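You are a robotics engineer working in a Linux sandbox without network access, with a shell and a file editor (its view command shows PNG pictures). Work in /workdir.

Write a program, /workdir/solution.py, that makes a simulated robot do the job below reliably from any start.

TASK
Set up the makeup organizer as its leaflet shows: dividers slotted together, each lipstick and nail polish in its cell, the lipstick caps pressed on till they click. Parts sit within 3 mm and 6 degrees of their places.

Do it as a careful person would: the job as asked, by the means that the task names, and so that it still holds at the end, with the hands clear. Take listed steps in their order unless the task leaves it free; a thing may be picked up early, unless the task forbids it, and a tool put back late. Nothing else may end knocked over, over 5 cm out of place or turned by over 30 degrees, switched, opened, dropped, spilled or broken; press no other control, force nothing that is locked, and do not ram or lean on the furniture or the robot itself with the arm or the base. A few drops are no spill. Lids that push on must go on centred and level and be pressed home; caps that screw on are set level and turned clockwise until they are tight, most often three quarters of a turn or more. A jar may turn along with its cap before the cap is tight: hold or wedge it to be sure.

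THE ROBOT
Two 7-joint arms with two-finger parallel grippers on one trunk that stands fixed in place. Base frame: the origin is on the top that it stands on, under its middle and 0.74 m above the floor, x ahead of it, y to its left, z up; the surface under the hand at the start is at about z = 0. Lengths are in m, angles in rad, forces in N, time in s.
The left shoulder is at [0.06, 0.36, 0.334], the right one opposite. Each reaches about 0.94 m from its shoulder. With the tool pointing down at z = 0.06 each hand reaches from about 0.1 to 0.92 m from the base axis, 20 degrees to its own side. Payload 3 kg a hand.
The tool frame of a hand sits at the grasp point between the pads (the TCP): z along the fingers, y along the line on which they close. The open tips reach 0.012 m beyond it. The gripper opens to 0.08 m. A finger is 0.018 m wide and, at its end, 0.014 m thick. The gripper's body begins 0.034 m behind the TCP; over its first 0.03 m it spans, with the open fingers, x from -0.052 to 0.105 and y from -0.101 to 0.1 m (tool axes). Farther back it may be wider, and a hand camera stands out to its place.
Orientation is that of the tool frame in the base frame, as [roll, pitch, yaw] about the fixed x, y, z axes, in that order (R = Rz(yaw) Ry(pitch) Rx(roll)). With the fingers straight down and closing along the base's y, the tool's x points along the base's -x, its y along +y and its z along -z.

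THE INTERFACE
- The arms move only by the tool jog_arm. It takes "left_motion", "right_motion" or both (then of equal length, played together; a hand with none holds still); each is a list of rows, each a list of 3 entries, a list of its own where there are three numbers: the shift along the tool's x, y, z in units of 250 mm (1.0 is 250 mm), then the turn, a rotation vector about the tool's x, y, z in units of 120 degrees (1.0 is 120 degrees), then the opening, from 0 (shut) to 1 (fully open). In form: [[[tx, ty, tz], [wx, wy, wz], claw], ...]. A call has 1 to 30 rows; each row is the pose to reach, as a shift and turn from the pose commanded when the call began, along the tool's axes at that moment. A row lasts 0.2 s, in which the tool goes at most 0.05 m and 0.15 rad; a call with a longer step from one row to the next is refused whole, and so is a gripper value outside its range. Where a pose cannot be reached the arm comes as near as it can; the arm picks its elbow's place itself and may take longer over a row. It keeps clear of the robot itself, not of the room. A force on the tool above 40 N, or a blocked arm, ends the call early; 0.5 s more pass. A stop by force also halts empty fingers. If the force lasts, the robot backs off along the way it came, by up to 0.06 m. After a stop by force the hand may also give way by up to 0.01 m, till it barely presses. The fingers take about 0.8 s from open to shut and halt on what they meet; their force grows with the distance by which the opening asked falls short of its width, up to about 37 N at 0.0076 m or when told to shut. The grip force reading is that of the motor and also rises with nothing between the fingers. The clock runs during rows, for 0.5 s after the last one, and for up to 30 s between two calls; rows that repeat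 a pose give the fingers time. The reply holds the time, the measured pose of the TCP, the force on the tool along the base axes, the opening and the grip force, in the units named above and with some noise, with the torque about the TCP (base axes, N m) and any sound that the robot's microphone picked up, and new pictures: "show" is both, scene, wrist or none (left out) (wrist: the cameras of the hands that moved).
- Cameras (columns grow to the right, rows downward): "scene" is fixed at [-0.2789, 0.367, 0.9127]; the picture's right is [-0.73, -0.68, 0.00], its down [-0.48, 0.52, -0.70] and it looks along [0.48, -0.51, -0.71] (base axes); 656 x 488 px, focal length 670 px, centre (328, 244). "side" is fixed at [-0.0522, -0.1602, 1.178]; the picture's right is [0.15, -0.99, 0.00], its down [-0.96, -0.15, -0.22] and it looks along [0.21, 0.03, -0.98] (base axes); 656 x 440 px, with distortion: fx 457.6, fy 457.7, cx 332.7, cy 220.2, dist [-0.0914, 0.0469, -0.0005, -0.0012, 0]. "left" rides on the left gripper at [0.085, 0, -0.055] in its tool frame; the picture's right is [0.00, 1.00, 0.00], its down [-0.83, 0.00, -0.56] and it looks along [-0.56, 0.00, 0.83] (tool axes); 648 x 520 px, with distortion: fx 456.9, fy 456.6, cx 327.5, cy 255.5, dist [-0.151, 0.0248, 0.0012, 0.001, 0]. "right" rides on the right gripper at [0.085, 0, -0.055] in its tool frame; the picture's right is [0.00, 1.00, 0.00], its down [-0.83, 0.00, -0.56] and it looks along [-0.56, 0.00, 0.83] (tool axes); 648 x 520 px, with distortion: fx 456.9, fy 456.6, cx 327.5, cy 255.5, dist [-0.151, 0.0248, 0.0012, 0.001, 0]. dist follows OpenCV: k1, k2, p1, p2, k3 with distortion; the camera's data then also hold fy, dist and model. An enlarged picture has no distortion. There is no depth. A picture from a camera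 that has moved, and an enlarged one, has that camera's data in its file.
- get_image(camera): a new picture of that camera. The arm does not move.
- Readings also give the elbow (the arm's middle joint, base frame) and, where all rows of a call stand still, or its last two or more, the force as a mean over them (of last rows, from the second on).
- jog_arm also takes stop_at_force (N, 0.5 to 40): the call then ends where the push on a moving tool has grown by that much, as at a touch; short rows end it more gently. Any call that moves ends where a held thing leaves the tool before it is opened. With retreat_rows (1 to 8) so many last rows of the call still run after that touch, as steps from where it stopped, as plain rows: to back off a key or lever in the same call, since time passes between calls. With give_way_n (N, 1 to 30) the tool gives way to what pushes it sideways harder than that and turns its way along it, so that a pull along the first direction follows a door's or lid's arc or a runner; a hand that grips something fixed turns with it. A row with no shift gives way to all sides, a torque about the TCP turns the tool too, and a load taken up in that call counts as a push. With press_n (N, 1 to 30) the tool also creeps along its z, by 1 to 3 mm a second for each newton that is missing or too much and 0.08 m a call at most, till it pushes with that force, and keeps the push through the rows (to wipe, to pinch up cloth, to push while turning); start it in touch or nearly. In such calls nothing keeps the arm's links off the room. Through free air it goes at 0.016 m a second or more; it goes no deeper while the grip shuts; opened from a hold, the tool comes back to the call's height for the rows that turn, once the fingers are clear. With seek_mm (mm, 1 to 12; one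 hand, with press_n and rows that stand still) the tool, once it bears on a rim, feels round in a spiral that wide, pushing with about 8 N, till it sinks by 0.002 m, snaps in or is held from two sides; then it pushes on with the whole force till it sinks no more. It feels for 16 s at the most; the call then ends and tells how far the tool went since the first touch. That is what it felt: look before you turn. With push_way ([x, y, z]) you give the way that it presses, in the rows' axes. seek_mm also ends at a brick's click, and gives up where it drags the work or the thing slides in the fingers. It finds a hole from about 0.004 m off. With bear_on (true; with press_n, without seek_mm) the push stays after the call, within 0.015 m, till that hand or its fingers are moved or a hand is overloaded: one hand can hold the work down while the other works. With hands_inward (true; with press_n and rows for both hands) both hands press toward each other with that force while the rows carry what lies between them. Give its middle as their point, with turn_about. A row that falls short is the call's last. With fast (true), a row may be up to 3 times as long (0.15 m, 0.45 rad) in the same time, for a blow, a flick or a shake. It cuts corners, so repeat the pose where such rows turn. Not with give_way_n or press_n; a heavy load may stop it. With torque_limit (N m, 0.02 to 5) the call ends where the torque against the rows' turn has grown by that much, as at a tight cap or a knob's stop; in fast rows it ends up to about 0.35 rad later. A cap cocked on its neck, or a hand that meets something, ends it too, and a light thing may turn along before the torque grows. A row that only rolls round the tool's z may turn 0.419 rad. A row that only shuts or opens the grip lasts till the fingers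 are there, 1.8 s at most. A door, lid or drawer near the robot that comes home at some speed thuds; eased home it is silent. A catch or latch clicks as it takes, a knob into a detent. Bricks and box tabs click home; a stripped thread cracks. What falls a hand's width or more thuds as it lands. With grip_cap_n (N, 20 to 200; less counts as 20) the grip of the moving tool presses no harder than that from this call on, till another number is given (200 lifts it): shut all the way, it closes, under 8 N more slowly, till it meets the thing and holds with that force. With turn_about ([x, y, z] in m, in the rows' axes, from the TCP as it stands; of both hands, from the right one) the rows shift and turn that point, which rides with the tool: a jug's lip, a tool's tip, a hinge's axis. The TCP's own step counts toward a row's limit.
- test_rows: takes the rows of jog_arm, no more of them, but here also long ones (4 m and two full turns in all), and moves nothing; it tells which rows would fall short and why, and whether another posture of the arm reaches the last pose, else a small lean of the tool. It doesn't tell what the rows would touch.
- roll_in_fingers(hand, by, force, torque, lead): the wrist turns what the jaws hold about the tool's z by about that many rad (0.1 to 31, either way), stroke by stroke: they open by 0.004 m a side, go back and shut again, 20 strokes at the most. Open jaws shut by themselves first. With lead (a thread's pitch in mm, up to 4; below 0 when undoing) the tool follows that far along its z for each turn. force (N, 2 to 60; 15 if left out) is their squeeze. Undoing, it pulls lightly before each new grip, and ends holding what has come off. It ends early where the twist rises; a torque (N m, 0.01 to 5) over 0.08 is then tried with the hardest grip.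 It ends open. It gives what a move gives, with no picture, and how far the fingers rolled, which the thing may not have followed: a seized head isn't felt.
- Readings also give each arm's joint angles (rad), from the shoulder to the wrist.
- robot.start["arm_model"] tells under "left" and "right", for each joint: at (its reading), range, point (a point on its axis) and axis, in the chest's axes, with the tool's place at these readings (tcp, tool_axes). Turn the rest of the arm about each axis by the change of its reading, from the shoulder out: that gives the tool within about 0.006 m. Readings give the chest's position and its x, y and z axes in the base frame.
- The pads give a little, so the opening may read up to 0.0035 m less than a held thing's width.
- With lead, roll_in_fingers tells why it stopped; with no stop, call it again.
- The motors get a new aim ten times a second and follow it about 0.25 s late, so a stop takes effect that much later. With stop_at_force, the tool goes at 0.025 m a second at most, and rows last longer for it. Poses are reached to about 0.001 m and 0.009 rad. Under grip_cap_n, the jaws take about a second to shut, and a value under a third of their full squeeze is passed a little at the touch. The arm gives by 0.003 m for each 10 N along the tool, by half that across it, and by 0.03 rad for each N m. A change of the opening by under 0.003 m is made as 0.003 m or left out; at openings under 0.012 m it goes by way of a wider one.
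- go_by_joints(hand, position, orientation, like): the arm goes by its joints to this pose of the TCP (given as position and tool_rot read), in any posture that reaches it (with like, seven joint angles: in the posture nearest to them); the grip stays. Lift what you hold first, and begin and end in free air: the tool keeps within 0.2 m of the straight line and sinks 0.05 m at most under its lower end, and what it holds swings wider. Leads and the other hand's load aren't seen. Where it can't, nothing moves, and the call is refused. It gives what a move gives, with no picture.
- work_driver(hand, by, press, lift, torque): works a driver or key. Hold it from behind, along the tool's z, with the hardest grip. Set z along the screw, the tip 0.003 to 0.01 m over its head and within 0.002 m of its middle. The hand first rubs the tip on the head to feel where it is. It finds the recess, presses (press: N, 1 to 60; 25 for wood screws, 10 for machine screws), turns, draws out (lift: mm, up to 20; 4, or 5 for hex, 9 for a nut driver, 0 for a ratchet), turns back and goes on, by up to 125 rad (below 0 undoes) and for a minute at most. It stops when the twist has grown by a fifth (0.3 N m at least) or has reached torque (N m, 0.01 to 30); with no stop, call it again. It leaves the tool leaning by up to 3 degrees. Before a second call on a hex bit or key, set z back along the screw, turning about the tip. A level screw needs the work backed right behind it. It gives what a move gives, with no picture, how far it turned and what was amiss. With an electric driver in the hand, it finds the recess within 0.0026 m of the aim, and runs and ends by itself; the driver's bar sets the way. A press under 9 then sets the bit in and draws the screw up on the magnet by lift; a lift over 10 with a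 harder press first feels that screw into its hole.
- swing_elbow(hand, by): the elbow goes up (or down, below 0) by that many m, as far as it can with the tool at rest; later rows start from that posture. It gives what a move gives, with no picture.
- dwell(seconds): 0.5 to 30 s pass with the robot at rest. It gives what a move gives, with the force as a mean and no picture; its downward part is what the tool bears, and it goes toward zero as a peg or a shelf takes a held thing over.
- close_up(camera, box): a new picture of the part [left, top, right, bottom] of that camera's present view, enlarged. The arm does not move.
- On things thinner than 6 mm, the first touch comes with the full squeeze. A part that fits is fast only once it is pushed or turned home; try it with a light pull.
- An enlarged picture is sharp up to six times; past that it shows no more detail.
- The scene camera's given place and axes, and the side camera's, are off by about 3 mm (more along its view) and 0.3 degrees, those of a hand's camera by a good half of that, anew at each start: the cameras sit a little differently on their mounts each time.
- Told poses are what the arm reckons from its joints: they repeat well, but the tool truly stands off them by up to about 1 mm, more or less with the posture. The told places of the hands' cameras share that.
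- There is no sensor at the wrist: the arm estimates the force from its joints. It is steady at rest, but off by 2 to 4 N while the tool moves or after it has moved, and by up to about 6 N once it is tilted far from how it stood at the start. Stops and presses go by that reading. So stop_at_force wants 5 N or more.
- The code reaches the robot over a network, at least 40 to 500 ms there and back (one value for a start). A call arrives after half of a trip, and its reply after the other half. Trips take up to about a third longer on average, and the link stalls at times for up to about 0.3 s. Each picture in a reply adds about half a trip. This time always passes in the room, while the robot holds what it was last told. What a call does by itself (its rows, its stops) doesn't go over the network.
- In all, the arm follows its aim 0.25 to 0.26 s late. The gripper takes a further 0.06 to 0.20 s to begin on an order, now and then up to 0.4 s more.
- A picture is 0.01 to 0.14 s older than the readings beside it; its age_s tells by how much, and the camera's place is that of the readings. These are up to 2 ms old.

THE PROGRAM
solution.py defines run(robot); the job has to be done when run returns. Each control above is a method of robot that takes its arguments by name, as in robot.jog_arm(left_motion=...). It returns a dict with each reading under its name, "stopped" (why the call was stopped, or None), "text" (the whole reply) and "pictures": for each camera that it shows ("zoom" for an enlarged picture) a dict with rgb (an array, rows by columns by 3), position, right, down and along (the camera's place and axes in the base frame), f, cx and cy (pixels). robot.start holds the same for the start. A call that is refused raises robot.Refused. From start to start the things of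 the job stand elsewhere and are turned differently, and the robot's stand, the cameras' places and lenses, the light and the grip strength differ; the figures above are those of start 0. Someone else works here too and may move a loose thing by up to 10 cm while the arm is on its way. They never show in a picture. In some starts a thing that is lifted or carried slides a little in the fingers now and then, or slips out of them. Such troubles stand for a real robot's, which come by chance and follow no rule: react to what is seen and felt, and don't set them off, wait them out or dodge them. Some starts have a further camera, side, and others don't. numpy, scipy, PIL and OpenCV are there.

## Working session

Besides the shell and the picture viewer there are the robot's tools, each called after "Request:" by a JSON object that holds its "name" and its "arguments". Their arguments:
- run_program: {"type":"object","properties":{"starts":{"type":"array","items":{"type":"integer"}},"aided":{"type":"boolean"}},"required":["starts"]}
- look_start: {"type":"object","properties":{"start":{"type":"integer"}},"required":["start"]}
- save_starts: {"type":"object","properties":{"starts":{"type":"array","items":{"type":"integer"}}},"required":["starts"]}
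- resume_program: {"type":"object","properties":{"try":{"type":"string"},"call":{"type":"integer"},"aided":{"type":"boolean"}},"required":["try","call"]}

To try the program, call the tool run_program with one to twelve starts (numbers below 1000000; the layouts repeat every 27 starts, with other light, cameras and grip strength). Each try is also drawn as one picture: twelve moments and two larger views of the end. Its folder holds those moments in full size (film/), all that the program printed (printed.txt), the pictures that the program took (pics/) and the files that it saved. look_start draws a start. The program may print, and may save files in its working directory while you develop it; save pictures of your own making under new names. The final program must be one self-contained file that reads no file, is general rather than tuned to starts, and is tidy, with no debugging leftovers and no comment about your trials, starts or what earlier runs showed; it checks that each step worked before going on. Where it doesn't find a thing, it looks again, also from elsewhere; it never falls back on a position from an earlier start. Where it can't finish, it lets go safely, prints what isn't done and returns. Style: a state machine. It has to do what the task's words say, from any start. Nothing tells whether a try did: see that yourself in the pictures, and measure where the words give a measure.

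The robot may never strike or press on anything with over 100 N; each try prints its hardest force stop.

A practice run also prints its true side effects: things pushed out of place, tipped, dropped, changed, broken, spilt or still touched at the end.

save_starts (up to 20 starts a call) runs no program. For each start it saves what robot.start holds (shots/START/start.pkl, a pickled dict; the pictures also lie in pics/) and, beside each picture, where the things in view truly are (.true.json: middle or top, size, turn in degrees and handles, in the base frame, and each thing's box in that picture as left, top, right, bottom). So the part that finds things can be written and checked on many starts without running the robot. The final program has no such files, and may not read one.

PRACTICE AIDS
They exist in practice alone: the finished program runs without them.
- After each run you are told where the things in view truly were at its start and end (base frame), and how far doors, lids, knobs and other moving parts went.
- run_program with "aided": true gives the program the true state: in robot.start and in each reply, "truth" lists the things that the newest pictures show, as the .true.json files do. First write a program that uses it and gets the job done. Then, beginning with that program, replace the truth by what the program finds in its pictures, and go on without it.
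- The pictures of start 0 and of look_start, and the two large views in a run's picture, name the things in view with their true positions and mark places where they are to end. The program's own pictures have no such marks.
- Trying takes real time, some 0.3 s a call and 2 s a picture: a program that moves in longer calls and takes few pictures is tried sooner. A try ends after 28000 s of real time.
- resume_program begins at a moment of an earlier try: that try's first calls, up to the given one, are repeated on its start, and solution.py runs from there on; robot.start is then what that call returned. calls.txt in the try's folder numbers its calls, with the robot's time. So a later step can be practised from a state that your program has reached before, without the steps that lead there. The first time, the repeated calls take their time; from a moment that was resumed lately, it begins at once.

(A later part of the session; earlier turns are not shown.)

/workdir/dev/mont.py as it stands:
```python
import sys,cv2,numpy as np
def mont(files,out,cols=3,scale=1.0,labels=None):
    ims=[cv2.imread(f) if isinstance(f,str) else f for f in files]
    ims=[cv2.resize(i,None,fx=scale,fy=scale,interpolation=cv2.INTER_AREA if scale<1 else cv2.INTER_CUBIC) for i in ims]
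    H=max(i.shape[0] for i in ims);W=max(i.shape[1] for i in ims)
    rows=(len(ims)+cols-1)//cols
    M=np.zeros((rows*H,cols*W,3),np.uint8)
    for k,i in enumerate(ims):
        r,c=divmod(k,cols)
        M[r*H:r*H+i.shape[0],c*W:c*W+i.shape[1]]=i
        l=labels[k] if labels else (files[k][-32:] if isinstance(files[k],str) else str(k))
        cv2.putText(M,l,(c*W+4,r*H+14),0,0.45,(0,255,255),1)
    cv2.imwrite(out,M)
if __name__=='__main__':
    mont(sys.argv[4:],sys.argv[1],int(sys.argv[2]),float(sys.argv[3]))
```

```bash
mkdir -p /workdir/dev/src; cd /workdir/dev; cat > src/a_geom.py <<'E'
"""Set up the makeup organizer: dividers, lipsticks, caps, nail polishes.

Lengths are in metres and angles in radians. A pose is a 4 x 4 matrix in the base frame.
"""
import itertools
import math

import cv2
import numpy as np
from scipy.spatial.transform import Rotation

MM = 0.001
DEG = math.pi / 180
X, Y, Z = 0, 1, 2


class Setback(Exception):
    """A step did not work; the job looks again and decides anew."""


# ---------------------------------------------------------------- geometry

def rot(axis, angle):
    """Rotation matrices about a coordinate axis, for one angle or an array of them."""
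    angle = np.asarray(angle, float)
    cos, sin = np.cos(angle), np.sin(angle)
    i, j = (axis + 1) % 3, (axis + 2) % 3
    matrix = np.zeros(angle.shape + (3, 3))
    matrix[..., axis, axis] = 1
    matrix[..., i, i] = matrix[..., j, j] = cos
    matrix[..., j, i], matrix[..., i, j] = sin, -sin
    return matrix


def make_pose(position=(0, 0, 0), rotation=np.eye(3)):
    pose = np.eye(4)
    pose[:3, :3], pose[:3, 3] = rotation, position
    return pose


def shift(x=0.0, y=0.0, z=0.0):
    return make_pose((x, y, z))


def turn(axis, angle):
    return make_pose(rotation=rot(axis, angle))


def inverse(pose):
    return make_pose(-pose[:3, :3].T @ pose[:3, 3], pose[:3, :3].T)


def apply(pose, points):
    return np.asarray(points, float) @ pose[:3, :3].T + pose[:3, 3]


def twist_pose(twist):
    """The pose for a shift and a rotation vector, given as six numbers."""
    return make_pose(twist[:3], Rotation.from_rotvec(twist[3:]).as_matrix())


def twist_between(start, end):
    """The shift and rotation vector from one pose to another, in the axes of the first."""
    step = inverse(start) @ end
    return np.concatenate([step[:3, 3], Rotation.from_matrix(step[:3, :3]).as_rotvec()])


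def line_between(start, end, step=0.02):
    """Poses along a straight move, without its start."""
    twist = twist_between(start, end)
    count = max(1, math.ceil(max(norm(twist[:3]), 0.1 * norm(twist[3:])) / step))
    return [start @ twist_pose(twist * k / count) for k in range(1, count + 1)]


def norm(vector):
    return np.linalg.norm(vector, axis=-1)


def unit(vector):
    vector = np.asarray(vector, float)
    return vector / np.maximum(norm(vector), 1e-12)[..., None]


def wrap(angle, period=2 * math.pi):
    return (angle + period / 2) % period - period / 2


def heading(vector):
    return math.atan2(vector[Y], vector[X])


def flat_distance(pose, other):
    return norm(pose[:2, 3] - other[:2, 3])


TOOL_DOWN = turn(Y, math.pi)
E
cat > src/b_arm.py <<'E'


# ---------------------------------------------------------------- the arms and what they may hit

UPPER_ARM = np.array([0.0825, 0, 0.316])
FOREARM = np.array([-0.0825, 0, 0.384])
WRIST_TO_TOOL = np.array([-0.088, 0, 0.207])
PARKED = np.array([-0.9, -0.15, 0.0, 2.25, 0.0, 1.04, -0.9])
READY = np.array([0.2, -0.35, 0.0, 2.4, 0.0, 1.09, 0.0])

# Balls that cover the right arm: link, centre in that link's frame, radius. The left arm mirrors it.
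BALLS = np.array([
    (0, 0, 0, -0.30, 0.075), (0, -0.07, 0, -0.29, 0.08), (0, 0, 0, -0.24, 0.068), (0, 0, 0, -0.18, 0.06),
    (0, 0, 0, -0.12, 0.06), (1, 0, -0.08, 0, 0.06), (1, 0, -0.03, 0, 0.062), (1, 0, -0.025, -0.07, 0.06),
    (2, 0, 0.03, 0, 0.062), (2, 0, 0.08, 0, 0.06), (2, 0, 0.025, 0.07, 0.06), (2, 0, 0, 0.12, 0.06),
    (2, 0, 0, 0.17, 0.06), (3, 0, 0, 0.216, 0.06), (3, 0.03, 0.015, 0.265, 0.055),
    (3, 0.0825, 0.06, 0.316, 0.055), (3, 0.0825, 0.02, 0.316, 0.055), (4, 0, -0.02, 0, 0.055),
    (4, 0, -0.06, 0, 0.055), (4, -0.06, -0.01, 0.05, 0.055), (4, -0.0825, 0, 0.1, 0.06),
    (5, 0, 0, -0.22, 0.06), (5, 0, 0.04, -0.175, 0.05), (5, 0, 0.078, -0.125, 0.036),
    (5, 0, 0.088, -0.07, 0.036), (5, 0, 0.075, 0, 0.055), (6, 0, 0, 0, 0.052), (6, -0.085, 0, 0.01, 0.048),
    (6, -0.085, 0, -0.035, 0.05), (7, 0, 0, -0.135, 0.048), (7, 0, 0.075, -0.088, 0.03),
    (7, 0, -0.075, -0.088, 0.03), (7, 0, 0, -0.08, 0.035), (7, 0, 0.078, -0.058, 0.027),
    (7, 0, -0.078, -0.058, 0.027), (7, 0.087, 0, -0.058, 0.025)])
BALL_LINK, BALL_CENTRE, BALL_RADIUS = BALLS[:, 0].astype(int), BALLS[:, 1:4], BALLS[:, 4]
OWN_PAIRS = np.array([(i, j) for i, j in itertools.combinations(range(len(BALLS)), 2)
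                      if (BALL_LINK[i] <= 1 and BALL_LINK[j] >= 5) or (BALL_LINK[i] <= 3 and BALL_LINK[j] >= 6)
                      or (BALL_LINK[i] == 5 and BALL_CENTRE[i, Z] < -0.1 and BALL_CENTRE[j, Z] > -0.1
                          and BALL_LINK[j] == 7)])
TRUNK = np.array([(0.015 - 0.225 * z, 0, z, 0.025) for z in np.arange(0.1, 0.76, 0.03)]
                 + [(x, 0, 0.08, 0.032) for x in (-0.09, -0.05, -0.01, 0.035)] + [(0, 0, 0.025, 0.05)]
                 + [(-0.14, y, 0.82, 0.07) for y in (-0.05, 0, 0.05)])
WORK_LOW, WORK_HIGH = np.array([-0.45, -0.85]), np.array([0.73, 0.9])
ABOVE_THINGS = 0.085
FULL_OPENING = 0.08


def hand_boxes(opening):
    """The lowest and highest corners of boxes that cover a hand, in its tool frame."""
    half = opening / 2
    return np.array([
        [(-0.032, -0.102, -0.125), (0.032, 0.102, -0.034)],
        [(-0.045, -0.045, -0.21), (0.045, 0.045, -0.1)],
        [(0.03, -0.018, -0.085), (0.106, 0.018, -0.036)],
        [(-0.009, half, -0.008), (0.009, half + 0.0145, 0.012)],
        [(-0.009, -half - 0.0145, -0.008), (0.009, -half, 0.012)],
        [(-0.0105, half, -0.034), (0.0105, half + 0.026, -0.008)],
        [(-0.0105, -half - 0.026, -0.034), (0.0105, -half, -0.008)]])


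def box_corners(boxes):
    picks = np.array(list(itertools.product((0, 1), repeat=3)))
    return boxes[:, picks, np.arange(3)].reshape(-1, 3)


def box_gap(boxes, pose, balls):
    """The least distance between boxes that ride on a pose and balls (x, y, z, radius)."""
    local = (balls[:, :3] - pose[:3, 3]) @ pose[:3, :3]
    near = ((local > boxes[:, 0].min(0) - 0.04 - balls[:, 3:]) & (local < boxes[:, 1].max(0) + 0.04 + balls[:, 3:])).all(1)
    if not near.any():
        return 0.04
    local = local[near, None]
    beyond = np.maximum(boxes[:, 0] - local, local - boxes[:, 1])
    distance = norm(np.maximum(beyond, 0)) + np.minimum(beyond.max(-1), 0)
    return min(0.04, (distance - balls[near, 3:]).min())


class Arm:
    """One arm's kinematics, and what it was last told."""

    def __init__(self, name, start):
        model = start["arm_model"][name]
        self.name = name
        self.shoulder = np.array(start["chest position"]) + model["point"][0]
        self.mirror = np.array([1.0, np.sign(model["axis"][0][Z]), 1.0])
        self.limits = np.array(model["range"])
        self.joints = self.pose = self.aim = self.force = self.gap = None
        self.opening = FULL_OPENING
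        self.load = None

    def read(self, reply):
        name = self.name
        self.joints = np.array(reply[name + "_joint angles"])
        self.pose = make_pose(reply[name + "_position"],
                              Rotation.from_euler("xyz", reply[name + "_tool_rot"]).as_matrix())
        self.force = np.array(reply[name + "_ft_force"])
        self.gap = reply[name + "_finger_gap"]

    @staticmethod
    def chain(joints):
        """Origins and axes of the links of a right arm, about its shoulder."""
        axes = [np.broadcast_to(np.eye(3), joints.shape[:-1] + (3, 3))]
        for k in range(7):
            axes.append(axes[-1] @ rot(Y if k % 2 else Z, joints[..., k]))
        elbow = axes[3] @ UPPER_ARM
        wrist = elbow + axes[4] @ FOREARM
        return [0 * elbow] * 4 + [elbow, wrist, wrist, wrist + axes[6] @ WRIST_TO_TOOL], axes

    def to_chain(self, pose):
        return (pose[:3, 3] - self.shoulder) * self.mirror, pose[:3, :3] * np.outer(self.mirror, self.mirror)

    def tool_at(self, joints):
        origins, axes = self.chain(joints)
        return make_pose(origins[7] * self.mirror + self.shoulder, axes[7] * np.outer(self.mirror, self.mirror))

    def ball_centres(self, joints):
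        origins, axes = self.chain(joints)
        origins, axes = np.stack(origins, -2)[..., BALL_LINK, :], np.stack(axes, -3)[..., BALL_LINK, :, :]
        return (origins + (axes @ BALL_CENTRE[:, :, None])[..., 0]) * self.mirror + self.shoulder

    def balls(self, joints=None):
        return np.column_stack([self.ball_centres(self.joints if joints is None else joints), BALL_RADIUS])

    def joint_room(self, joints):
        return np.minimum(joints - self.limits[:, 0], self.limits[:, 1] - joints).min(-1)

    def postures(self, pose):
        """The joint angles that reach a pose, for a sweep of the last joint."""
        position, rotation = self.to_chain(pose)
        q7 = np.arange(self.limits[6, 0], self.limits[6, 1], 0.04)
        hand = rotation @ rot(Z, -q7)
        wrist = position - hand @ WRIST_TO_TOOL
        upper, fore = norm(UPPER_ARM), norm(FOREARM)
        bend = (norm(wrist) ** 2 - upper ** 2 - fore ** 2) / (2 * upper * fore)
        q4 = (np.arccos(np.clip(bend, -1, 1)) + math.atan2(UPPER_ARM[X], UPPER_ARM[Z])
              - math.atan2(FOREARM[X], FOREARM[Z]))
        in_forearm = rot(Y, -q4) @ UPPER_ARM + FOREARM
        in_hand = np.einsum("nji,nj->ni", hand, wrist)
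        sine = -in_hand[:, Y] / in_forearm[:, X]
        valid = (abs(bend) < 1) & (abs(sine) < 1)
        hand, q4, q7, in_forearm, in_hand, sine = (a[valid] for a in (hand, q4, q7, in_forearm, in_hand, sine))
        found = []
        for q5 in (np.arcsin(sine), wrap(math.pi - np.arcsin(sine))):
            q6 = wrap(np.arctan2(in_forearm[:, X] * np.cos(q5), in_forearm[:, Z])
                      - np.arctan2(in_hand[:, X], in_hand[:, Z]))
            axes = hand @ rot(Y, -q6) @ rot(Z, -q5) @ rot(Y, -q4)
            q1 = np.arctan2(axes[:, Y, Z], axes[:, X, Z])
            q2 = np.arccos(np.clip(axes[:, Z, Z], -1, 1))
            q3 = np.arctan2(axes[:, Z, Y], -axes[:, Z, X])
            found.append(np.column_stack([q1, q2, q3, q4, q5, q6, q7]))
            found.append(np.column_stack([wrap(q1 + math.pi), -q2, wrap(q3 + math.pi), q4, q5, q6, q7]))
        found = np.concatenate(found)
        return found[self.joint_room(found) > 0]

    def follow(self, joints, pose):
        """The least change of these postures that brings the tool to a nearby pose, and which got there."""
        position, rotation = self.to_chain(pose)
        for _ in range(4):
            origins, axes = self.chain(joints)
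            error = np.hstack([position - origins[7],
                               Rotation.from_matrix(rotation @ axes[7].transpose(0, 2, 1)).as_rotvec()])
            lines = np.stack([axes[k + 1][..., Y if k % 2 else Z] for k in range(7)], 1)
            levers = origins[7][:, None] - np.stack(origins[1:], 1)
            jacobian = np.concatenate([np.cross(lines, levers), lines], 2)
            normal = jacobian.transpose(0, 2, 1) @ jacobian + 1e-5 * np.eye(6)
            joints = joints + (jacobian @ np.linalg.solve(normal, error[..., None]))[..., 0]
        return joints, norm(error) < 0.002

    def strain(self, joints):
        """How awkward postures are: twisted, stretched or near the end of a joint's range."""
        return (0.4 * abs(joints[..., 2]) + 0.4 * abs(joints[..., 4]) + 0.08 * abs(joints[..., 6] + 0.4)
                + 6 * np.maximum(0.25 - self.joint_room(joints), 0) + 1.5 * np.maximum(1.2 - joints[..., 3], 0))


class Room:
    """Distances between the robot and everything else."""

    def __init__(self, arms):
        self.arms = arms
        self.things = []
        self.leaflet = None

    def other(self, arm):
        return next(a for a in self.arms if a is not arm)

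    def clutter(self, but=()):
        """The surfaces of all things that are not in a hand, as balls."""
        held = [arm.load for arm in self.arms]
        found = [thing.balls() for thing in self.things if thing not in but and thing not in held]
        return np.concatenate(found + [np.array([[0, 0, -1.0, 0]])])

    def fixtures(self):
        """The trunk, the arms' feet and the leaflet, as balls with a margin."""
        found = [TRUNK] + [arm.balls()[BALL_LINK == 0] for arm in self.arms]
        if self.leaflet is not None:
            found.append(self.leaflet.balls())
        return np.concatenate(found) + (0, 0, 0, 0.006)

    @staticmethod
    def hand_gap(pose, opening, balls):
        """The least distance of a hand from the balls, the table and the edge of the work space."""
        boxes = hand_boxes(opening)
        corners = apply(pose, box_corners(boxes))
        return min(box_gap(boxes, pose, balls), corners[:, Z].min() + 0.002,
                   (corners[:, :2] - WORK_LOW).min(), (WORK_HIGH - corners[:, :2]).min())

    def arm_gap(self, arm, joints, other_joints=None):
        """For each posture, the least distance of the links from the robot itself and from the room."""
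        centres = arm.ball_centres(joints)
        first, second = OWN_PAIRS.T
        gaps = [norm(centres[:, first] - centres[:, second]) - BALL_RADIUS[first] - BALL_RADIUS[second]]
        centres, radii = centres[:, BALL_LINK >= 2], BALL_RADIUS[BALL_LINK >= 2]
        links = BALL_LINK[BALL_LINK >= 2] < 7
        balls = np.concatenate([TRUNK, self.other(arm).balls(other_joints)])
        flat = centres.reshape(-1, 3)
        squares = (flat ** 2).sum(1)[:, None] + (balls[:, :3] ** 2).sum(1) - 2 * flat @ balls[:, :3].T
        gaps.append((np.sqrt(np.maximum(squares, 0)) - balls[:, 3]).min(1).reshape(len(joints), -1) - radii - 0.008)
        gaps.append(centres[:, links, Z] - radii[links] - ABOVE_THINGS + 0.015)
        gaps.append(np.minimum(centres[..., :2] - WORK_LOW, WORK_HIGH - centres[..., :2]).min(-1) - radii + 0.015)
        if self.leaflet is not None:
            gaps.append(self.leaflet.distance(centres[:, links]) - radii[links] - 0.005)
        return np.concatenate(gaps, 1).min(1)

    def best_posture(self, arm, poses, other_joints=PARKED, shun=()):
        """The easiest way for an arm to run straight through the poses: (cost, first joints) or None.

        The last pose is the tightest, so the search begins there and works back.
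        """
        joints = arm.postures(poses[-1])
        cost = arm.strain(joints)
        order = np.argsort(cost)[arm.joint_room(joints[np.argsort(cost)]) > 0.04]
        if not len(order):
            return None
        joints, cost = joints[order], cost[order]
        gap = self.arm_gap(arm, joints, other_joints)
        keep = np.flatnonzero(gap > ARM_MARGIN)
        keep = keep[::max(1, len(keep) // 24)]
        joints, cost, gap = joints[keep], cost[keep], gap[keep]
        for later, earlier in zip(poses[:0:-1], poses[-2::-1]):
            for pose in line_between(later, earlier, 0.04):
                if not len(joints):
                    return None
                moved, arrived = arm.follow(joints, pose)
                gap = np.minimum(gap, self.arm_gap(arm, moved, other_joints))
                keep = (arrived & (gap > ARM_MARGIN) & (arm.joint_room(moved) > 0.03)
                        & (abs(moved - joints).max(1) < 0.6))
                joints, cost, gap = moved[keep], np.maximum(cost, arm.strain(moved))[keep], gap[keep]
        cost = cost + 40 * np.maximum(0.04 - gap, 0)
        for name, bad in shun:
            if name == arm.name and len(joints):
                cost[abs(joints - bad).max(1) < 0.25] = np.inf
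        if not np.isfinite(cost).any():
            return None
        return cost.min(), joints[cost.argmin()]

    def leg_is_clear(self, arm, start, end):
        """Whether the arm can go between two postures with all joints turning evenly."""
        count = max(3, math.ceil(abs(end - start).max() / 0.05))
        joints = np.linspace(start, end, count)
        gaps = self.arm_gap(arm, joints)
        if gaps.min() < min(ARM_MARGIN + 0.005, gaps[0], gaps[-1]) - 0.002:
            return False
        poses = [arm.tool_at(q) for q in joints]
        places = np.array([pose[:3, 3] for pose in poses])
        if (norm(places - np.linspace(places[0], places[-1], count)).max() > 0.16
                or places[:, Z].min() < min(places[0, Z], places[-1, Z]) - 0.035):
            return False
        balls = np.concatenate([self.clutter(), self.fixtures()])
        gaps = []
        for pose in poses:
            gap = self.hand_gap(pose, max(arm.opening, arm.gap), balls)
            if arm.load is not None:
                gap = min(gap, arm.load.gap_to(pose @ arm.load.in_hand, balls))
            gaps.append(gap)
        return min(gaps) > min(0.02, gaps[0], gaps[-1]) - 0.002

    def route(self, arm, goal):
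        """Postures that lead from where the arm is to the goal, or None."""
        start = arm.joints
        if self.leg_is_clear(arm, start, goal):
            return [goal]
        ends = [[start], [goal]]
        for chain in ends:
            for rise in (0.05, 0.1, 0.15):
                raised, arrived = arm.follow(chain[-1][None], shift(z=rise / 2) @ arm.tool_at(chain[-1]))
                if not (arrived[0] and arm.joint_room(raised[0]) > 0.02
                        and self.leg_is_clear(arm, chain[-1], raised[0])):
                    break
                chain.append(raised[0])
        trees = [[(q, k - 1) for k, q in enumerate(chain)] for chain in ends]
        random = np.random.default_rng(0)
        for attempt in range(400):
            for tree, facing in (trees, trees[::-1]):
                tip = tree[-1][0]
                nearest = min(range(len(facing)), key=lambda k: norm(facing[k][0] - tip))
                if self.leg_is_clear(arm, tip, facing[nearest][0]):
                    halves = [self.branch(tree, len(tree) - 1), self.branch(facing, nearest)]
                    if tree is trees[1]:
                        halves.reverse()
                    return self.shorten(arm, halves[0][::-1] + halves[1])
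            middle = READY if attempt % 2 else start + (goal - start) * random.random()
            sample = np.clip(middle + random.normal(0, min(0.02 * attempt, 0.7), 7),
                             arm.limits[:, 0] + 0.1, arm.limits[:, 1] - 0.1)
            for tree in trees:
                nearest = min(range(len(tree)), key=lambda k: norm(tree[k][0] - sample))
                step = sample - tree[nearest][0]
                for reach in (1.2, 0.4):
                    new = tree[nearest][0] + step * min(1, reach / max(norm(step), 1e-6))
                    if (arm.tool_at(new)[Z, 3] > 0.15 and self.arm_gap(arm, new[None])[0] > ARM_MARGIN + 0.01
                            and self.leg_is_clear(arm, tree[nearest][0], new)):
                        tree.append((new, nearest))
                        break
        return None

    @staticmethod
    def branch(tree, index):
        found = []
        while index >= 0:
            joints, index = tree[index]
            found.append(joints)
        return found

    def shorten(self, arm, path):
        kept, index = [], 0
        while index < len(path) - 1:
            index = next((k for k in range(len(path) - 1, index + 1, -1)
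                          if self.leg_is_clear(arm, path[index], path[k])), index + 1)
            kept.append(path[index])
        return kept


ARM_MARGIN = 0.012
E
cat > t4.py <<'E'
import pickle,time
exec(open('src/a_geom.py').read()+open('src/b_arm.py').read())
np.set_printoptions(precision=3,suppress=True,linewidth=200)
d=pickle.load(open('../shots/0/start.pkl','rb'))
arms=[Arm(n,d) for n in('left','right')]
for a in arms: a.read(d); print(a.tool_at(a.joints)-a.pose, a.tool_at(PARKED)[:3,3], a.tool_at(READY)[:3,3])
room=Room(arms);L,R=arms
for q in ([1.323,0.351,-2.33,2.869,-2.656,-0.571,-0.658],[-1.655,-0.408,0.63,2.957,-2.688,-0.569,-0.656]):
    q=np.array([q]);print(room.arm_gap(R,q,PARKED))
    T=R.tool_at(q[0])
    for k in range(6):
        q,ok=R.follow(q,shift(z=-0.01*(k+1))@T);print(k,q,room.arm_gap(R,q,PARKED))
t=time.time()
fx=room.fixtures()
for az in (-1.0,0,0.8,1.6):
  for r in (0.12,0.14,0.17,0.2,0.23,0.26,0.3):
    p=(0.06+r*np.cos(az),-0.36+r*np.sin(az),0.05)
    out=[]
    for arm in arms:
      for pitch in (0,15,30,45,60):
        best=None
        for sg in ((1,-1) if pitch else (1,)):
          for yaw in np.arange(0,360,30):
            T=shift(*p)@turn(Z,yaw*DEG)@TOOL_DOWN@turn(Y,sg*pitch*DEG)
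            if room.hand_gap(T,0.04,fx)<0.003: continue
            b=room.best_posture(arm,[shift(z=0.05)@T@shift(z=-0.05),T@shift(z=-0.05),T])
            if b and (best is None or b[0]<best[0]): best=(b[0],yaw,sg)
        out.append('%s%d:%s'%(arm.name[0],pitch,'-' if best is None else '%.1f/%d/%d'%best))
        if best and best[0]<1.5: break
    print(az,r,np.array(p[:2]),' '.join(out))
print(time.time()-t)
E
python3 t4.py
```

```text
[[-0.     0.001  0.001 -0.   ]
 [ 0.001 -0.    -0.    -0.   ]
 [-0.001 -0.    -0.     0.   ]
 [ 0.     0.     0.     0.   ]] [0.368 0.748 0.329] [0.488 0.273 0.348]
[[ 0.    -0.001 -0.001 -0.   ]
 [-0.001  0.    -0.    -0.   ]
 [ 0.001 -0.     0.    -0.   ]
 [ 0.     0.     0.     0.   ]] [ 0.368 -0.749  0.329] [ 0.488 -0.274  0.348]
[0.026]
0 [[ 1.298  0.309 -2.296  2.871 -2.665 -0.527 -0.644]] [0.023]
1 [[ 1.266  0.265 -2.254  2.87  -2.681 -0.482 -0.622]] [0.02]
2 [[ 1.221  0.218 -2.197  2.867 -2.707 -0.437 -0.587]] [0.018]
3 [[ 1.154  0.167 -2.112  2.861 -2.75  -0.391 -0.531]] [0.016]
4 [[ 1.032  0.11  -1.96   2.851 -2.828 -0.345 -0.429]] [0.009]
5 [[ 0.627  0.053 -1.506  2.838 -2.953 -0.302 -0.262]] [0.004]
[0.01]
0 [[-1.669 -0.365  0.65   2.96  -2.689 -0.523 -0.652]] [0.008]
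1 [[-1.686 -0.32   0.673  2.961 -2.694 -0.476 -0.643]] [0.006]
2 [[-1.709 -0.272  0.702  2.961 -2.703 -0.428 -0.629]] [0.004]
3 [[-1.739 -0.222  0.742  2.958 -2.722 -0.379 -0.604]] [0.003]
4 [[-1.785 -0.168  0.802  2.952 -2.755 -0.331 -0.559]] [-0.002]
5 [[-1.861 -0.11   0.906  2.941 -2.818 -0.283 -0.471]] [-0.008]
-1.0 0.12 [ 0.125 -0.461] l0:- l15:- l30:- l45:- l60:- r0:- r15:- r30:- r45:2.7/300/1 r60:0.7/300/1
-1.0 0.14 [ 0.136 -0.478] l0:- l15:- l30:- l45:- l60:- r0:- r15:- r30:- r45:1.4/300/1
-1.0 0.17 [ 0.152 -0.503] l0:- l15:- l30:- l45:- l60:- r0:- r15:- r30:2.0/300/1 r45:0.6/300/1
-1.0 0.2 [ 0.168 -0.528] l0:- l15:- l30:- l45:- l60:- r0:- r15:3.2/30/-1 r30:1.2/300/1
-1.0 0.23 [ 0.184 -0.554] l0:- l15:- l30:- l45:- l60:- r0:2.8/180/1 r15:2.0/240/-1 r30:0.6/300/1
-1.0 0.26 [ 0.2   -0.579] l0:- l15:- l30:- l45:- l60:- r0:3.1/150/1 r15:1.1/300/1
-1.0 0.3 [ 0.222 -0.612] l0:- l15:- l30:- l45:- l60:- r0:2.0/300/1 r15:0.4/300/1
0 0.12 [ 0.18 -0.36] l0:- l15:- l30:1.4/210/-1 r0:- r15:- r30:- r45:2.7/0/1 r60:0.7/0/1
0 0.14 [ 0.2  -0.36] l0:- l15:- l30:1.0/210/-1 r0:- r15:- r30:- r45:1.3/0/1
0 0.17 [ 0.23 -0.36] l0:- l15:1.9/240/-1 l30:0.7/210/-1 r0:- r15:- r30:2.0/0/1 r45:0.6/0/1
0 0.2 [ 0.26 -0.36] l0:- l15:1.3/240/-1 r0:4.2/150/1 r15:3.7/270/-1 r30:1.2/0/1
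0 0.23 [ 0.29 -0.36] l0:- l15:0.8/210/-1 r0:2.8/210/1 r15:2.2/0/1 r30:0.6/0/1
0 0.26 [ 0.32 -0.36] l0:2.5/0/1 l15:0.5/210/-1 r0:3.1/180/1 r15:1.1/0/1
0 0.3 [ 0.36 -0.36] l0:1.4/240/1 r0:2.0/60/1 r15:0.4/0/1
0.8 0.12 [ 0.144 -0.274] l0:- l15:- l30:0.5/240/-1 r0:- r15:- r30:- r45:2.8/90/1 r60:0.7/60/1
0.8 0.14 [ 0.158 -0.26 ] l0:- l15:- l30:0.4/240/-1 r0:- r15:- r30:- r45:1.4/60/1
0.8 0.17 [ 0.178 -0.238] l0:- l15:0.5/240/-1 r0:- r15:- r30:2.0/30/1 r45:0.7/60/1
0.8 0.2 [ 0.199 -0.217] l0:- l15:0.1/270/-1 r0:4.0/0/1 r15:2.9/120/-1 r30:1.2/60/1
0.8 0.23 [ 0.22  -0.195] l0:0.2/270/1 r0:2.8/210/1 r15:2.1/60/1 r30:0.7/60/1
0.8 0.26 [ 0.241 -0.173] l0:0.0/270/1 r0:3.1/210/1 r15:1.2/60/1
0.8 0.3 [ 0.269 -0.145] l0:0.0/270/1 r0:2.0/0/1 r15:0.5/60/1
1.6 0.12 [ 0.056 -0.24 ] l0:- l15:1.2/240/-1 r0:- r15:- r30:- r45:2.7/90/1 r60:0.9/60/1
1.6 0.14 [ 0.056 -0.22 ] l0:- l15:1.0/240/-1 r0:- r15:- r30:- r45:1.5/60/1
1.6 0.17 [ 0.055 -0.19 ] l0:1.4/240/1 r0:- r15:- r30:2.2/240/-1 r45:1.5/60/1 r60:0.9/30/1
1.6 0.2 [ 0.054 -0.16 ] l0:1.4/210/1 r0:3.8/300/1 r15:3.3/180/-1 r30:1.9/90/1 r45:2.8/0/1 r60:1.4/0/1
1.6 0.23 [ 0.053 -0.13 ] l0:1.7/240/1 l15:1.0/330/1 r0:3.5/240/1 r15:2.4/90/1 r30:3.5/210/1 r45:2.9/330/1 r60:1.6/0/1
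1.6 0.26 [ 0.052 -0.1  ] l0:1.7/120/1 l15:1.3/120/-1 r0:- r15:2.9/150/-1 r30:2.6/150/-1 r45:2.4/330/1 r60:-
1.6 0.3 [ 0.051 -0.06 ] l0:- l15:- l30:- l45:1.3/330/1 r0:- r15:- r30:- r45:3.3/330/1 r60:2.3/330/1
7.888688325881958
```

```bash
cd /workdir/dev; python3 - <<'E'
s=open('src/b_arm.py').read()
s=s.replace("PARKED = np.array([-0.9, -0.15, 0.0, 2.25, 0.0, 1.04, -0.9])","PARKED = np.array([-0.8, -0.3, 0.0, 2.35, 0.0, 1.09, -0.3])")
s=s.replace("\n\nARM_MARGIN = 0.012\n","").replace("ABOVE_THINGS = 0.085\n","ABOVE_THINGS = 0.085\nARM_MARGIN = 0.012\n")
s=s.replace("        self.load = None\n","        self.load = None\n        self.mount_error = np.eye(4)\n")
open('src/b_arm.py','w').write(s)
E
cat > src/c_drive.py <<'E'


# ---------------------------------------------------------------- moving and taking pictures

CAMERA_MOUNT = make_pose((0.085, 0, -0.055), np.array([[0, -0.8285, -0.56], [1, 0, 0], [0, -0.56, 0.8285]]))
ROW_SHIFT, ROW_TURN, MOST_ROWS = 0.25, 120 * DEG, 30


class Driver:
    """The robot's controls, in terms of poses."""

    def __init__(self, robot):
        self.robot = robot
        self.arms = [Arm(name, robot.start) for name in ("left", "right")]
        self.room = Room(self.arms)
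        self.shunned = []
        self.reply = None
        self.take(robot.start)
        for arm in self.arms:
            arm.aim = arm.pose

    def take(self, reply):
        self.reply = reply
        for arm in self.arms:
            arm.read(reply)

    @staticmethod
    def rows(arm, twists):
        return [[(twist[:3] / ROW_SHIFT).tolist(), (twist[3:] / ROW_TURN).tolist(), arm.opening / FULL_OPENING]
                for twist in twists]

    def jog(self, arm, goal, step=0.03, pause=0, **options):
        """Move straight to a pose, so far in each row. Tells whether the hand arrived."""
        twist = twist_between(arm.aim, goal)
        count = max(1, math.ceil(max(norm(twist[:3]) / step, norm(twist[3:]) / 0.12)))
        if count + pause > MOST_ROWS:
            return (self.jog(arm, arm.aim @ twist_pose(twist / 2), step, **options)
                    and self.jog(arm, goal, step, pause, **options))
        twists = [twist * min(k / count, 1) for k in range(1, count + pause + 1)]
        self.take(self.robot.jog_arm(**{arm.name + "_motion": self.rows(arm, twists)}, **options))
        miss = twist_between(goal, arm.pose)
        arrived = not self.reply["stopped"] and norm(miss[:3]) < 6 * MM and norm(miss[3:]) < 2.5 * DEG
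        arm.aim = goal if arrived else arm.pose
        return arrived

    def trim(self, arm, goal, within=0.3 * MM):
        """Work off what the measured pose lacks of a goal that the hand has nearly reached."""
        for _ in range(3):
            miss = twist_between(arm.pose, goal)
            if norm(miss[:3]) < within and norm(miss[3:]) < 0.25 * DEG:
                break
            self.jog(arm, arm.aim @ twist_pose(0.8 * miss), pause=1)
            arm.aim = goal

    def set_opening(self, arm, opening, **options):
        arm.opening = float(np.clip(opening, 0, FULL_OPENING))
        self.jog(arm, arm.aim, pause=2, **options)

    def can_jog(self, arm, goal):
        rows = self.rows(arm, [twist_between(arm.aim, pose) for pose in line_between(arm.aim, goal)])
        return "fall short" not in self.robot.test_rows(**{arm.name + "_motion": rows})["text"]

    def travel(self, arm, joints):
        """Go through free air to a posture."""
        for _ in range(3):
            if abs(arm.joints - joints).max() < 0.004:
                return
            route = self.room.route(arm, joints)
            if route is None:
                break
            for posture in route:
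                if not self.go_by_joints(arm, posture):
                    break
            else:
                return
        self.shunned.append((arm.name, joints))
        raise Setback("the %s arm found no way" % arm.name)

    def go_by_joints(self, arm, joints):
        pose = arm.tool_at(joints)
        try:
            self.take(self.robot.go_by_joints(
                hand=arm.name, position=pose[:3, 3].tolist(), like=joints.tolist(),
                orientation=Rotation.from_matrix(pose[:3, :3]).as_euler("xyz").tolist()))
        except self.robot.Refused:
            return False
        arrived = not self.reply["stopped"] and norm(arm.pose[:3, 3] - pose[:3, 3]) < 5 * MM
        arm.aim = pose if arrived else arm.pose
        return arrived and abs(arm.joints - joints).max() < 0.3

    def park(self, arm):
        if abs(arm.joints - PARKED).max() > 0.15:
            self.travel(arm, PARKED)

    def bring(self, arm, joints):
        """Get the other arm out of the way, then go to a posture."""
        self.park(self.room.other(arm))
        self.travel(arm, joints)

    def picture(self, arm, box=None):
        if box is None:
            data = self.robot.get_image(camera=arm.name)["pictures"][arm.name]
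        else:
            data = self.robot.close_up(camera=arm.name, box=[int(v) for v in box])["pictures"]["zoom"]
        return View(data, arm)


def viewing_pose(point, distance, yaw, pitch):
    """The tool pose at which the hand's camera looks at a point; at 34 degrees of pitch it looks straight down."""
    rotation = (turn(Z, yaw) @ TOOL_DOWN @ turn(Y, pitch) @ CAMERA_MOUNT)[:3, :3]
    return make_pose(point, rotation) @ shift(z=-distance) @ inverse(CAMERA_MOUNT)
E
cat > dbg.py <<'E'


# ---- dev only
import pickle, time as _time, os
np.set_printoptions(precision=3, suppress=True, linewidth=200)
def short(r): return ' | '.join(l for l in r['text'].split('\n') if not l.startswith(('left_','right_','chest','time','left joints','right joints','truth')))
class Spy:
    """wraps the robot, logs and saves"""
    def __init__(s, robot):
        s.r=robot; s.start=robot.start; s.Refused=robot.Refused; s.n=0; s.last=robot.start; s.truth=robot.start.get('truth'); s.verbose=True; s.tag=''
    def __getattr__(s, name):
        def f(**kw):
            try: r=getattr(s.r,name)(**kw)
            except s.Refused as e:
                print('  REFUSED',name,e); raise
            s.n+=1
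            if r.get('truth'): s.truth=r['truth']
            if 'time' in r:
                s.last=r
                h=kw.get('hand') or ('left' if 'left_motion' in kw else 'right')
                extra=short(r)
                if s.verbose or extra or r['stopped']:
                    print('  #%d %.1f %s %s p%s F%s T%s gap %.4f gf %.0f %s'%(s.n,r['time'],name[:3],h[0],r[h+'_position'],r[h+'_ft_force'],r[h+'_wrist_torque'],r[h+'_finger_gap'],r[h+'_grasp_force'],extra))
            elif name=='test_rows' and 'short' in r['text']: print('  test',r['text'])
            for c,p in r.get('pictures',{}).items():
                d={k:v for k,v in p.items() if k!='rgb'}
                d['jpg']=None
                d['camera']=kw.get('camera');d['truth']=r.get('truth');d['tag']=s.tag
                d['state']={k:v for k,v in s.last.items() if k.startswith(('left_','right_'))}
                s.pic=getattr(s,'pic',0)+1
                d['n']=s.n
                pickle.dump(d,open('p%04d.pkl'%s.n,'wb'))
            return r
        return f
E
cat > exp1.py <<'E'
class View:
    def __init__(s,data,arm): s.data=data
class Wedge:
    def distance(s,c): return np.maximum(c[...,2]-0.27,np.maximum((0.47-c[...,0])*0.85+c[...,2]*0.5,abs(c[...,1])-0.4))
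    def balls(s): return np.array([(0.47+0.55*t,y,0.83*t,0.01) for t in np.arange(0,0.31,0.02) for y in np.arange(-0.4,0.36,0.02)])
def look(d,point,dist,pitches=(34,24,44,10),yaws=range(0,360,30),arms=None):
    best=None;fx=np.concatenate([d.room.fixtures(),d.room.clutter()])
    for arm in arms or d.arms:
        for k,pitch in enumerate(pitches):
            for yaw in yaws:
                T=viewing_pose(point,dist,yaw*DEG,pitch*DEG)
                if d.room.hand_gap(T,0.08,fx)<0.02: continue
                b=d.room.best_posture(arm,[T])
                if b:
                    c=b[0]+0.25*k+0.1*abs(b[1]-arm.joints).max()
                    if best is None or c<best[0]: best=(c,arm,b[1],yaw,pitch)
    print('look',point,best and (best[0],best[1].name,best[2:]))
    if best:
        d.bring(best[1],best[2]); d.picture(best[1]); return best[1]
def run(robot):
    robot=Spy(robot);d=Driver(robot);d.room.leaflet=Wedge()
    for a in d.arms: d.jog(a,shift(z=max(0,0.35-a.pose[2,3]))@a.pose)
    L,R=d.arms
    robot.tag='survey'
    for p in ((0.35,0.18),(0.15,-0.08),(0.45,-0.1)): look(d,(*p,0),0.46,arms=[L])
    for p in ((0.3,-0.33),(0.23,-0.55),(0.52,-0.5)): look(d,(*p,0),0.46,arms=[R])
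E
cat > build.sh <<'E'
#!/bin/bash
# build.sh files...
cd /workdir/dev; cat "$@" > ../solution.py; python3 -m py_compile ../solution.py
E
chmod +x build.sh; ./build.sh src/a_geom.py src/b_arm.py src/c_drive.py dbg.py exp1.py
```

```text
(no output)
```

Request:
{"name": "run_program", "arguments": {"starts": [1], "aided": true}}

```text
start 1: the program crashed; ended at 8 s after 5 calls; force stops 0; side effects: none; picture: runs/005_start1/film.png
truly, at the start (base frame, m): makeup organizer middle [0.232, -0.134, 0.017], turned -9.0 degrees; long divider middle [0.4, 0.158, 0.022], turned -127.0 degrees; short divider middle [0.368, 0.182, 0.022], turned -127.0 degrees; short divider middle [0.336, 0.206, 0.022], turned -127.0 degrees; short divider middle [0.303, 0.23, 0.022], turned -127.0 degrees; red lipstick middle [0.552, -0.437, 0.033], turned -24.0 degrees; red nail polish middle [0.388, -0.28, 0.036], turned -120.0 degrees; pink lipstick middle [0.177, 0.076, 0.033], turned -46.0 degrees; pink nail polish middle [0.257, -0.015, 0.036], turned -42.0 degrees; orange lipstick middle [0.303, -0.236, 0.033], turned -138.0 degrees; orange nail polish middle [0.438, -0.074, 0.036], turned -99.0 degrees; purple lipstick middle [0.404, -0.015, 0.033], turned -27.0 degrees; purple nail polish middle [0.42, -0.444, 0.036], turned 166.0 degrees; lipstick cap middle [0.21, -0.33, 0.012], turned 80.0 degrees; lipstick cap middle [0.302, -0.418, 0.012], turned 13.0 degrees; lipstick cap middle [0.072, -0.117, 0.012], turned 18.0 degrees
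truly, at the end (base frame, m): makeup organizer middle [0.232, -0.134, 0.017], turned -9.0 degrees; long divider middle [0.4, 0.158, 0.022], turned -127.0 degrees; short divider middle [0.368, 0.182, 0.022], turned -127.0 degrees; short divider middle [0.336, 0.206, 0.022], turned -127.0 degrees; short divider middle [0.303, 0.23, 0.022], turned -127.0 degrees; red lipstick middle [0.552, -0.437, 0.033], turned -24.0 degrees; red nail polish middle [0.388, -0.28, 0.036], turned -120.0 degrees; pink lipstick middle [0.177, 0.076, 0.033], turned -46.0 degrees; pink nail polish middle [0.257, -0.015, 0.036], turned -42.0 degrees; orange lipstick middle [0.303, -0.236, 0.033], turned -138.0 degrees; orange nail polish middle [0.438, -0.074, 0.036], turned -99.0 degrees; purple lipstick middle [0.404, -0.015, 0.033], turned -27.0 degrees; purple nail polish middle [0.42, -0.444, 0.036], turned 166.0 degrees; lipstick cap middle [0.21, -0.33, 0.012], turned 80.0 degrees; lipstick cap middle [0.302, -0.418, 0.012], turned 13.0 degrees; lipstick cap middle [0.072, -0.117, 0.012], turned 18.0 degrees
  #1 1.0 jog l p[0.5282, -0.011, 0.3494] F[0.5, -0.2, -0.7] T[0.1, 0.17, -0.04] gap 0.0800 gf 0 
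  #2 2.3 jog r p[0.428, -0.4929, 0.3505] F[-0.2, 0.2, 0.5] T[-0.25, -0.07, -0.04] gap 0.0800 gf 0 
look (0.35, 0.18, 0) (np.float64(0.14266726883786648), 'left', (array([ 0.656, -0.143, -0.106,  2.106,  0.003,  1.772,  0.032]), 330, 34))
  #3 5.0 go_ r p[0.3761, -0.6839, 0.349] F[0.8, -0.2, 2.2] T[-0.05, 0.1, -0.15] gap 0.0800 gf 0 
  #4 7.0 go_ l p[0.3841, 0.1609, 0.3676] F[1.3, -1.1, 0.3] T[0.0, 0.06, -0.03] gap 0.0800 gf 0 
Traceback (most recent call last):
  File "solution.py", line 586, in run
    for p in ((0.35,0.18),(0.15,-0.08),(0.45,-0.1)): look(d,(*p,0),0.46,arms=[L])
                                                     ~~~~^^^^^^^^^^^^^^^^^^^^^^^^
  File "solution.py", line 580, in look
    d.bring(best[1],best[2]); d.picture(best[1]); return best[1]
                              ~~~~~~~~~^^^^^^^^^
  File "solution.py", line 518, in picture
    data = self.robot.get_image(camera=arm.name)["pictures"][arm.name]
           ~~~~~~~~~~~~~~~~~~~~^^^^^^^^^^^^^^^^^
  File "solution.py", line 557, in f
    s.pic=getattr(s,'pic',0)+1
          ~~~~~~~~~~~~~~~~~~^~
TypeError: unsupported operand type(s) for +: 'function' and 'int'
```

```bash
cd /workdir; D=$(ls -d runs/* | tail -1); ls $D $D/pics | tr '\n' ' '; python3 dev/mont.py tmp/m1.png 3 1 $(ls $D/pics/*.png | grep -v /000_)
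```

```text
runs/005_start1: calls.txt film film.png pics printed.txt solution.py  runs/005_start1/pics: 000_left.json 000_left.png 000_right.json 000_right.png 000_scene.json 000_scene.png 000_side.json 000_side.png 006_left.json 006_left.png 
```

View /workdir/tmp/m1.png

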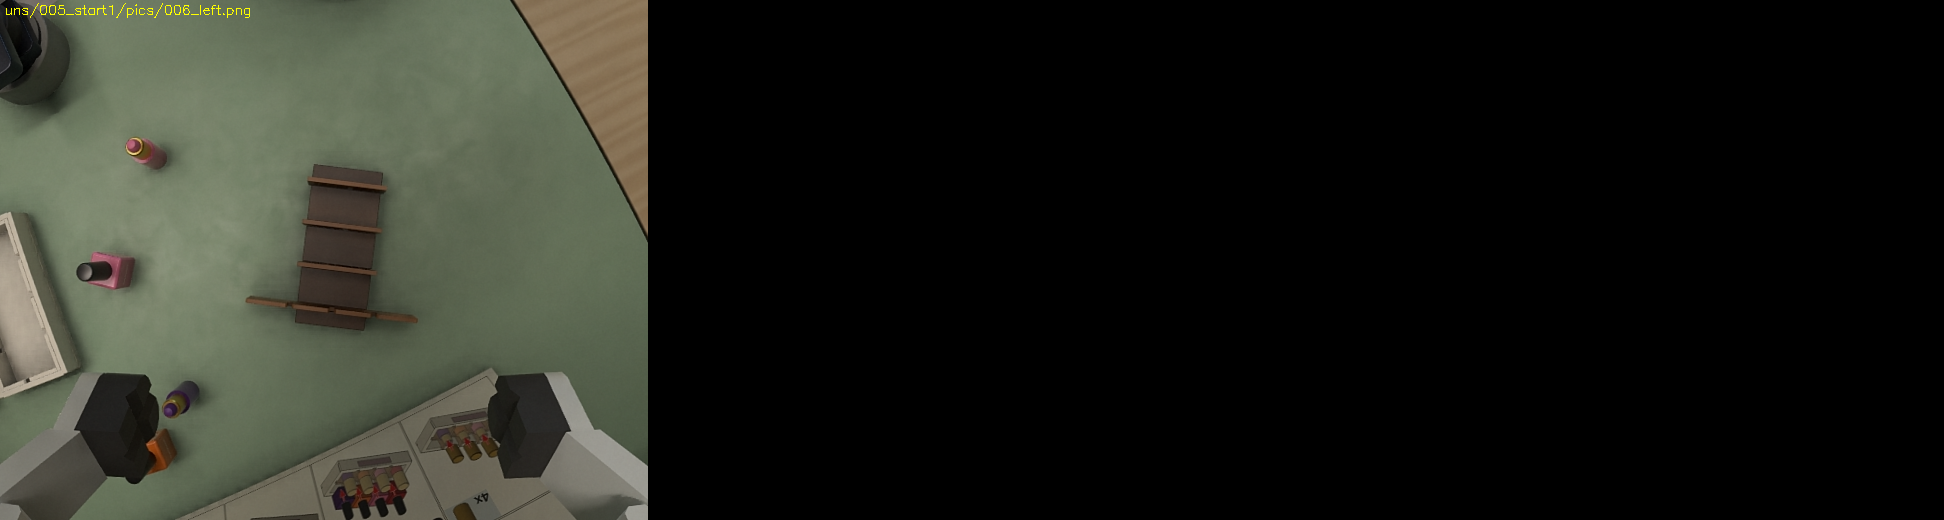

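```bash
cd /workdir/dev; python3 - <<'E'
s=open('dbg.py').read()
s=s.replace("                s.pic=getattr(s,'pic',0)+1\n","").replace("d['jpg']=None","d['png']=cv2.imencode('.png',p['rgb'][:,:,::-1])[1]").replace("s.verbose=True","s.verbose=False")
open('dbg.py','w').write(s)
s=open('exp1.py').read()
s=s.replace("    print('look',point,best and (best[0],best[1].name,best[2:]))\n","    if not best: print('no look',point)\n")
s+='''
    T={}
    for t in robot.start['truth']: T.setdefault(t['name'],[]).append(t)
    tray=T['makeup organizer'][0];c=tray['centre'][:2]
    for arm in (R,L):
        robot.tag='tray'
        for k in range(4): look(d,(*c,0.03),0.24,pitches=(0,10,20),yaws=[tray['yaw']+90*k+o for o in (0,-20,20)],arms=[arm])
        if look(d,(*c,0.03),0.22,pitches=(34,),yaws=[tray['yaw']+90,tray['yaw']-90],arms=[arm]):
            robot.tag='fingers'
            d.picture(arm,(0,280,300,520));d.picture(arm,(348,280,648,520))
            d.set_opening(arm,0.03);d.set_opening(arm,0.03);d.picture(arm,(174,280,474,520))
            d.set_opening(arm,0.08)
    robot.tag='rack'
    t=T['short divider'][0]
    look(d,(*t['centre'][:2],0.03),0.17,pitches=(0,10,20),yaws=[t['yaw'],t['yaw']+180],arms=[L])
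    look(d,(*t['centre'][:2],0.03),0.2,pitches=(0,10,20),yaws=[t['yaw']+90,t['yaw']-90],arms=[L])
    robot.tag='thing'
    for n,ts in T.items():
        if 'lip' in n or 'nail' in n:
            for t in ts[:2]:
                a=look(d,t['centre'],0.18,pitches=(0,15,30,45))
                if a and ('red' in n or 'cap' in n): d.picture(a,(216,170,432,343))
    a=look(d,(0.55,-0.05,0.08),0.42,pitches=(0,))
'''
open('exp1.py','w').write(s)
E
./build.sh src/a_geom.py src/b_arm.py src/c_drive.py dbg.py exp1.py
```

```text
(no output)
```

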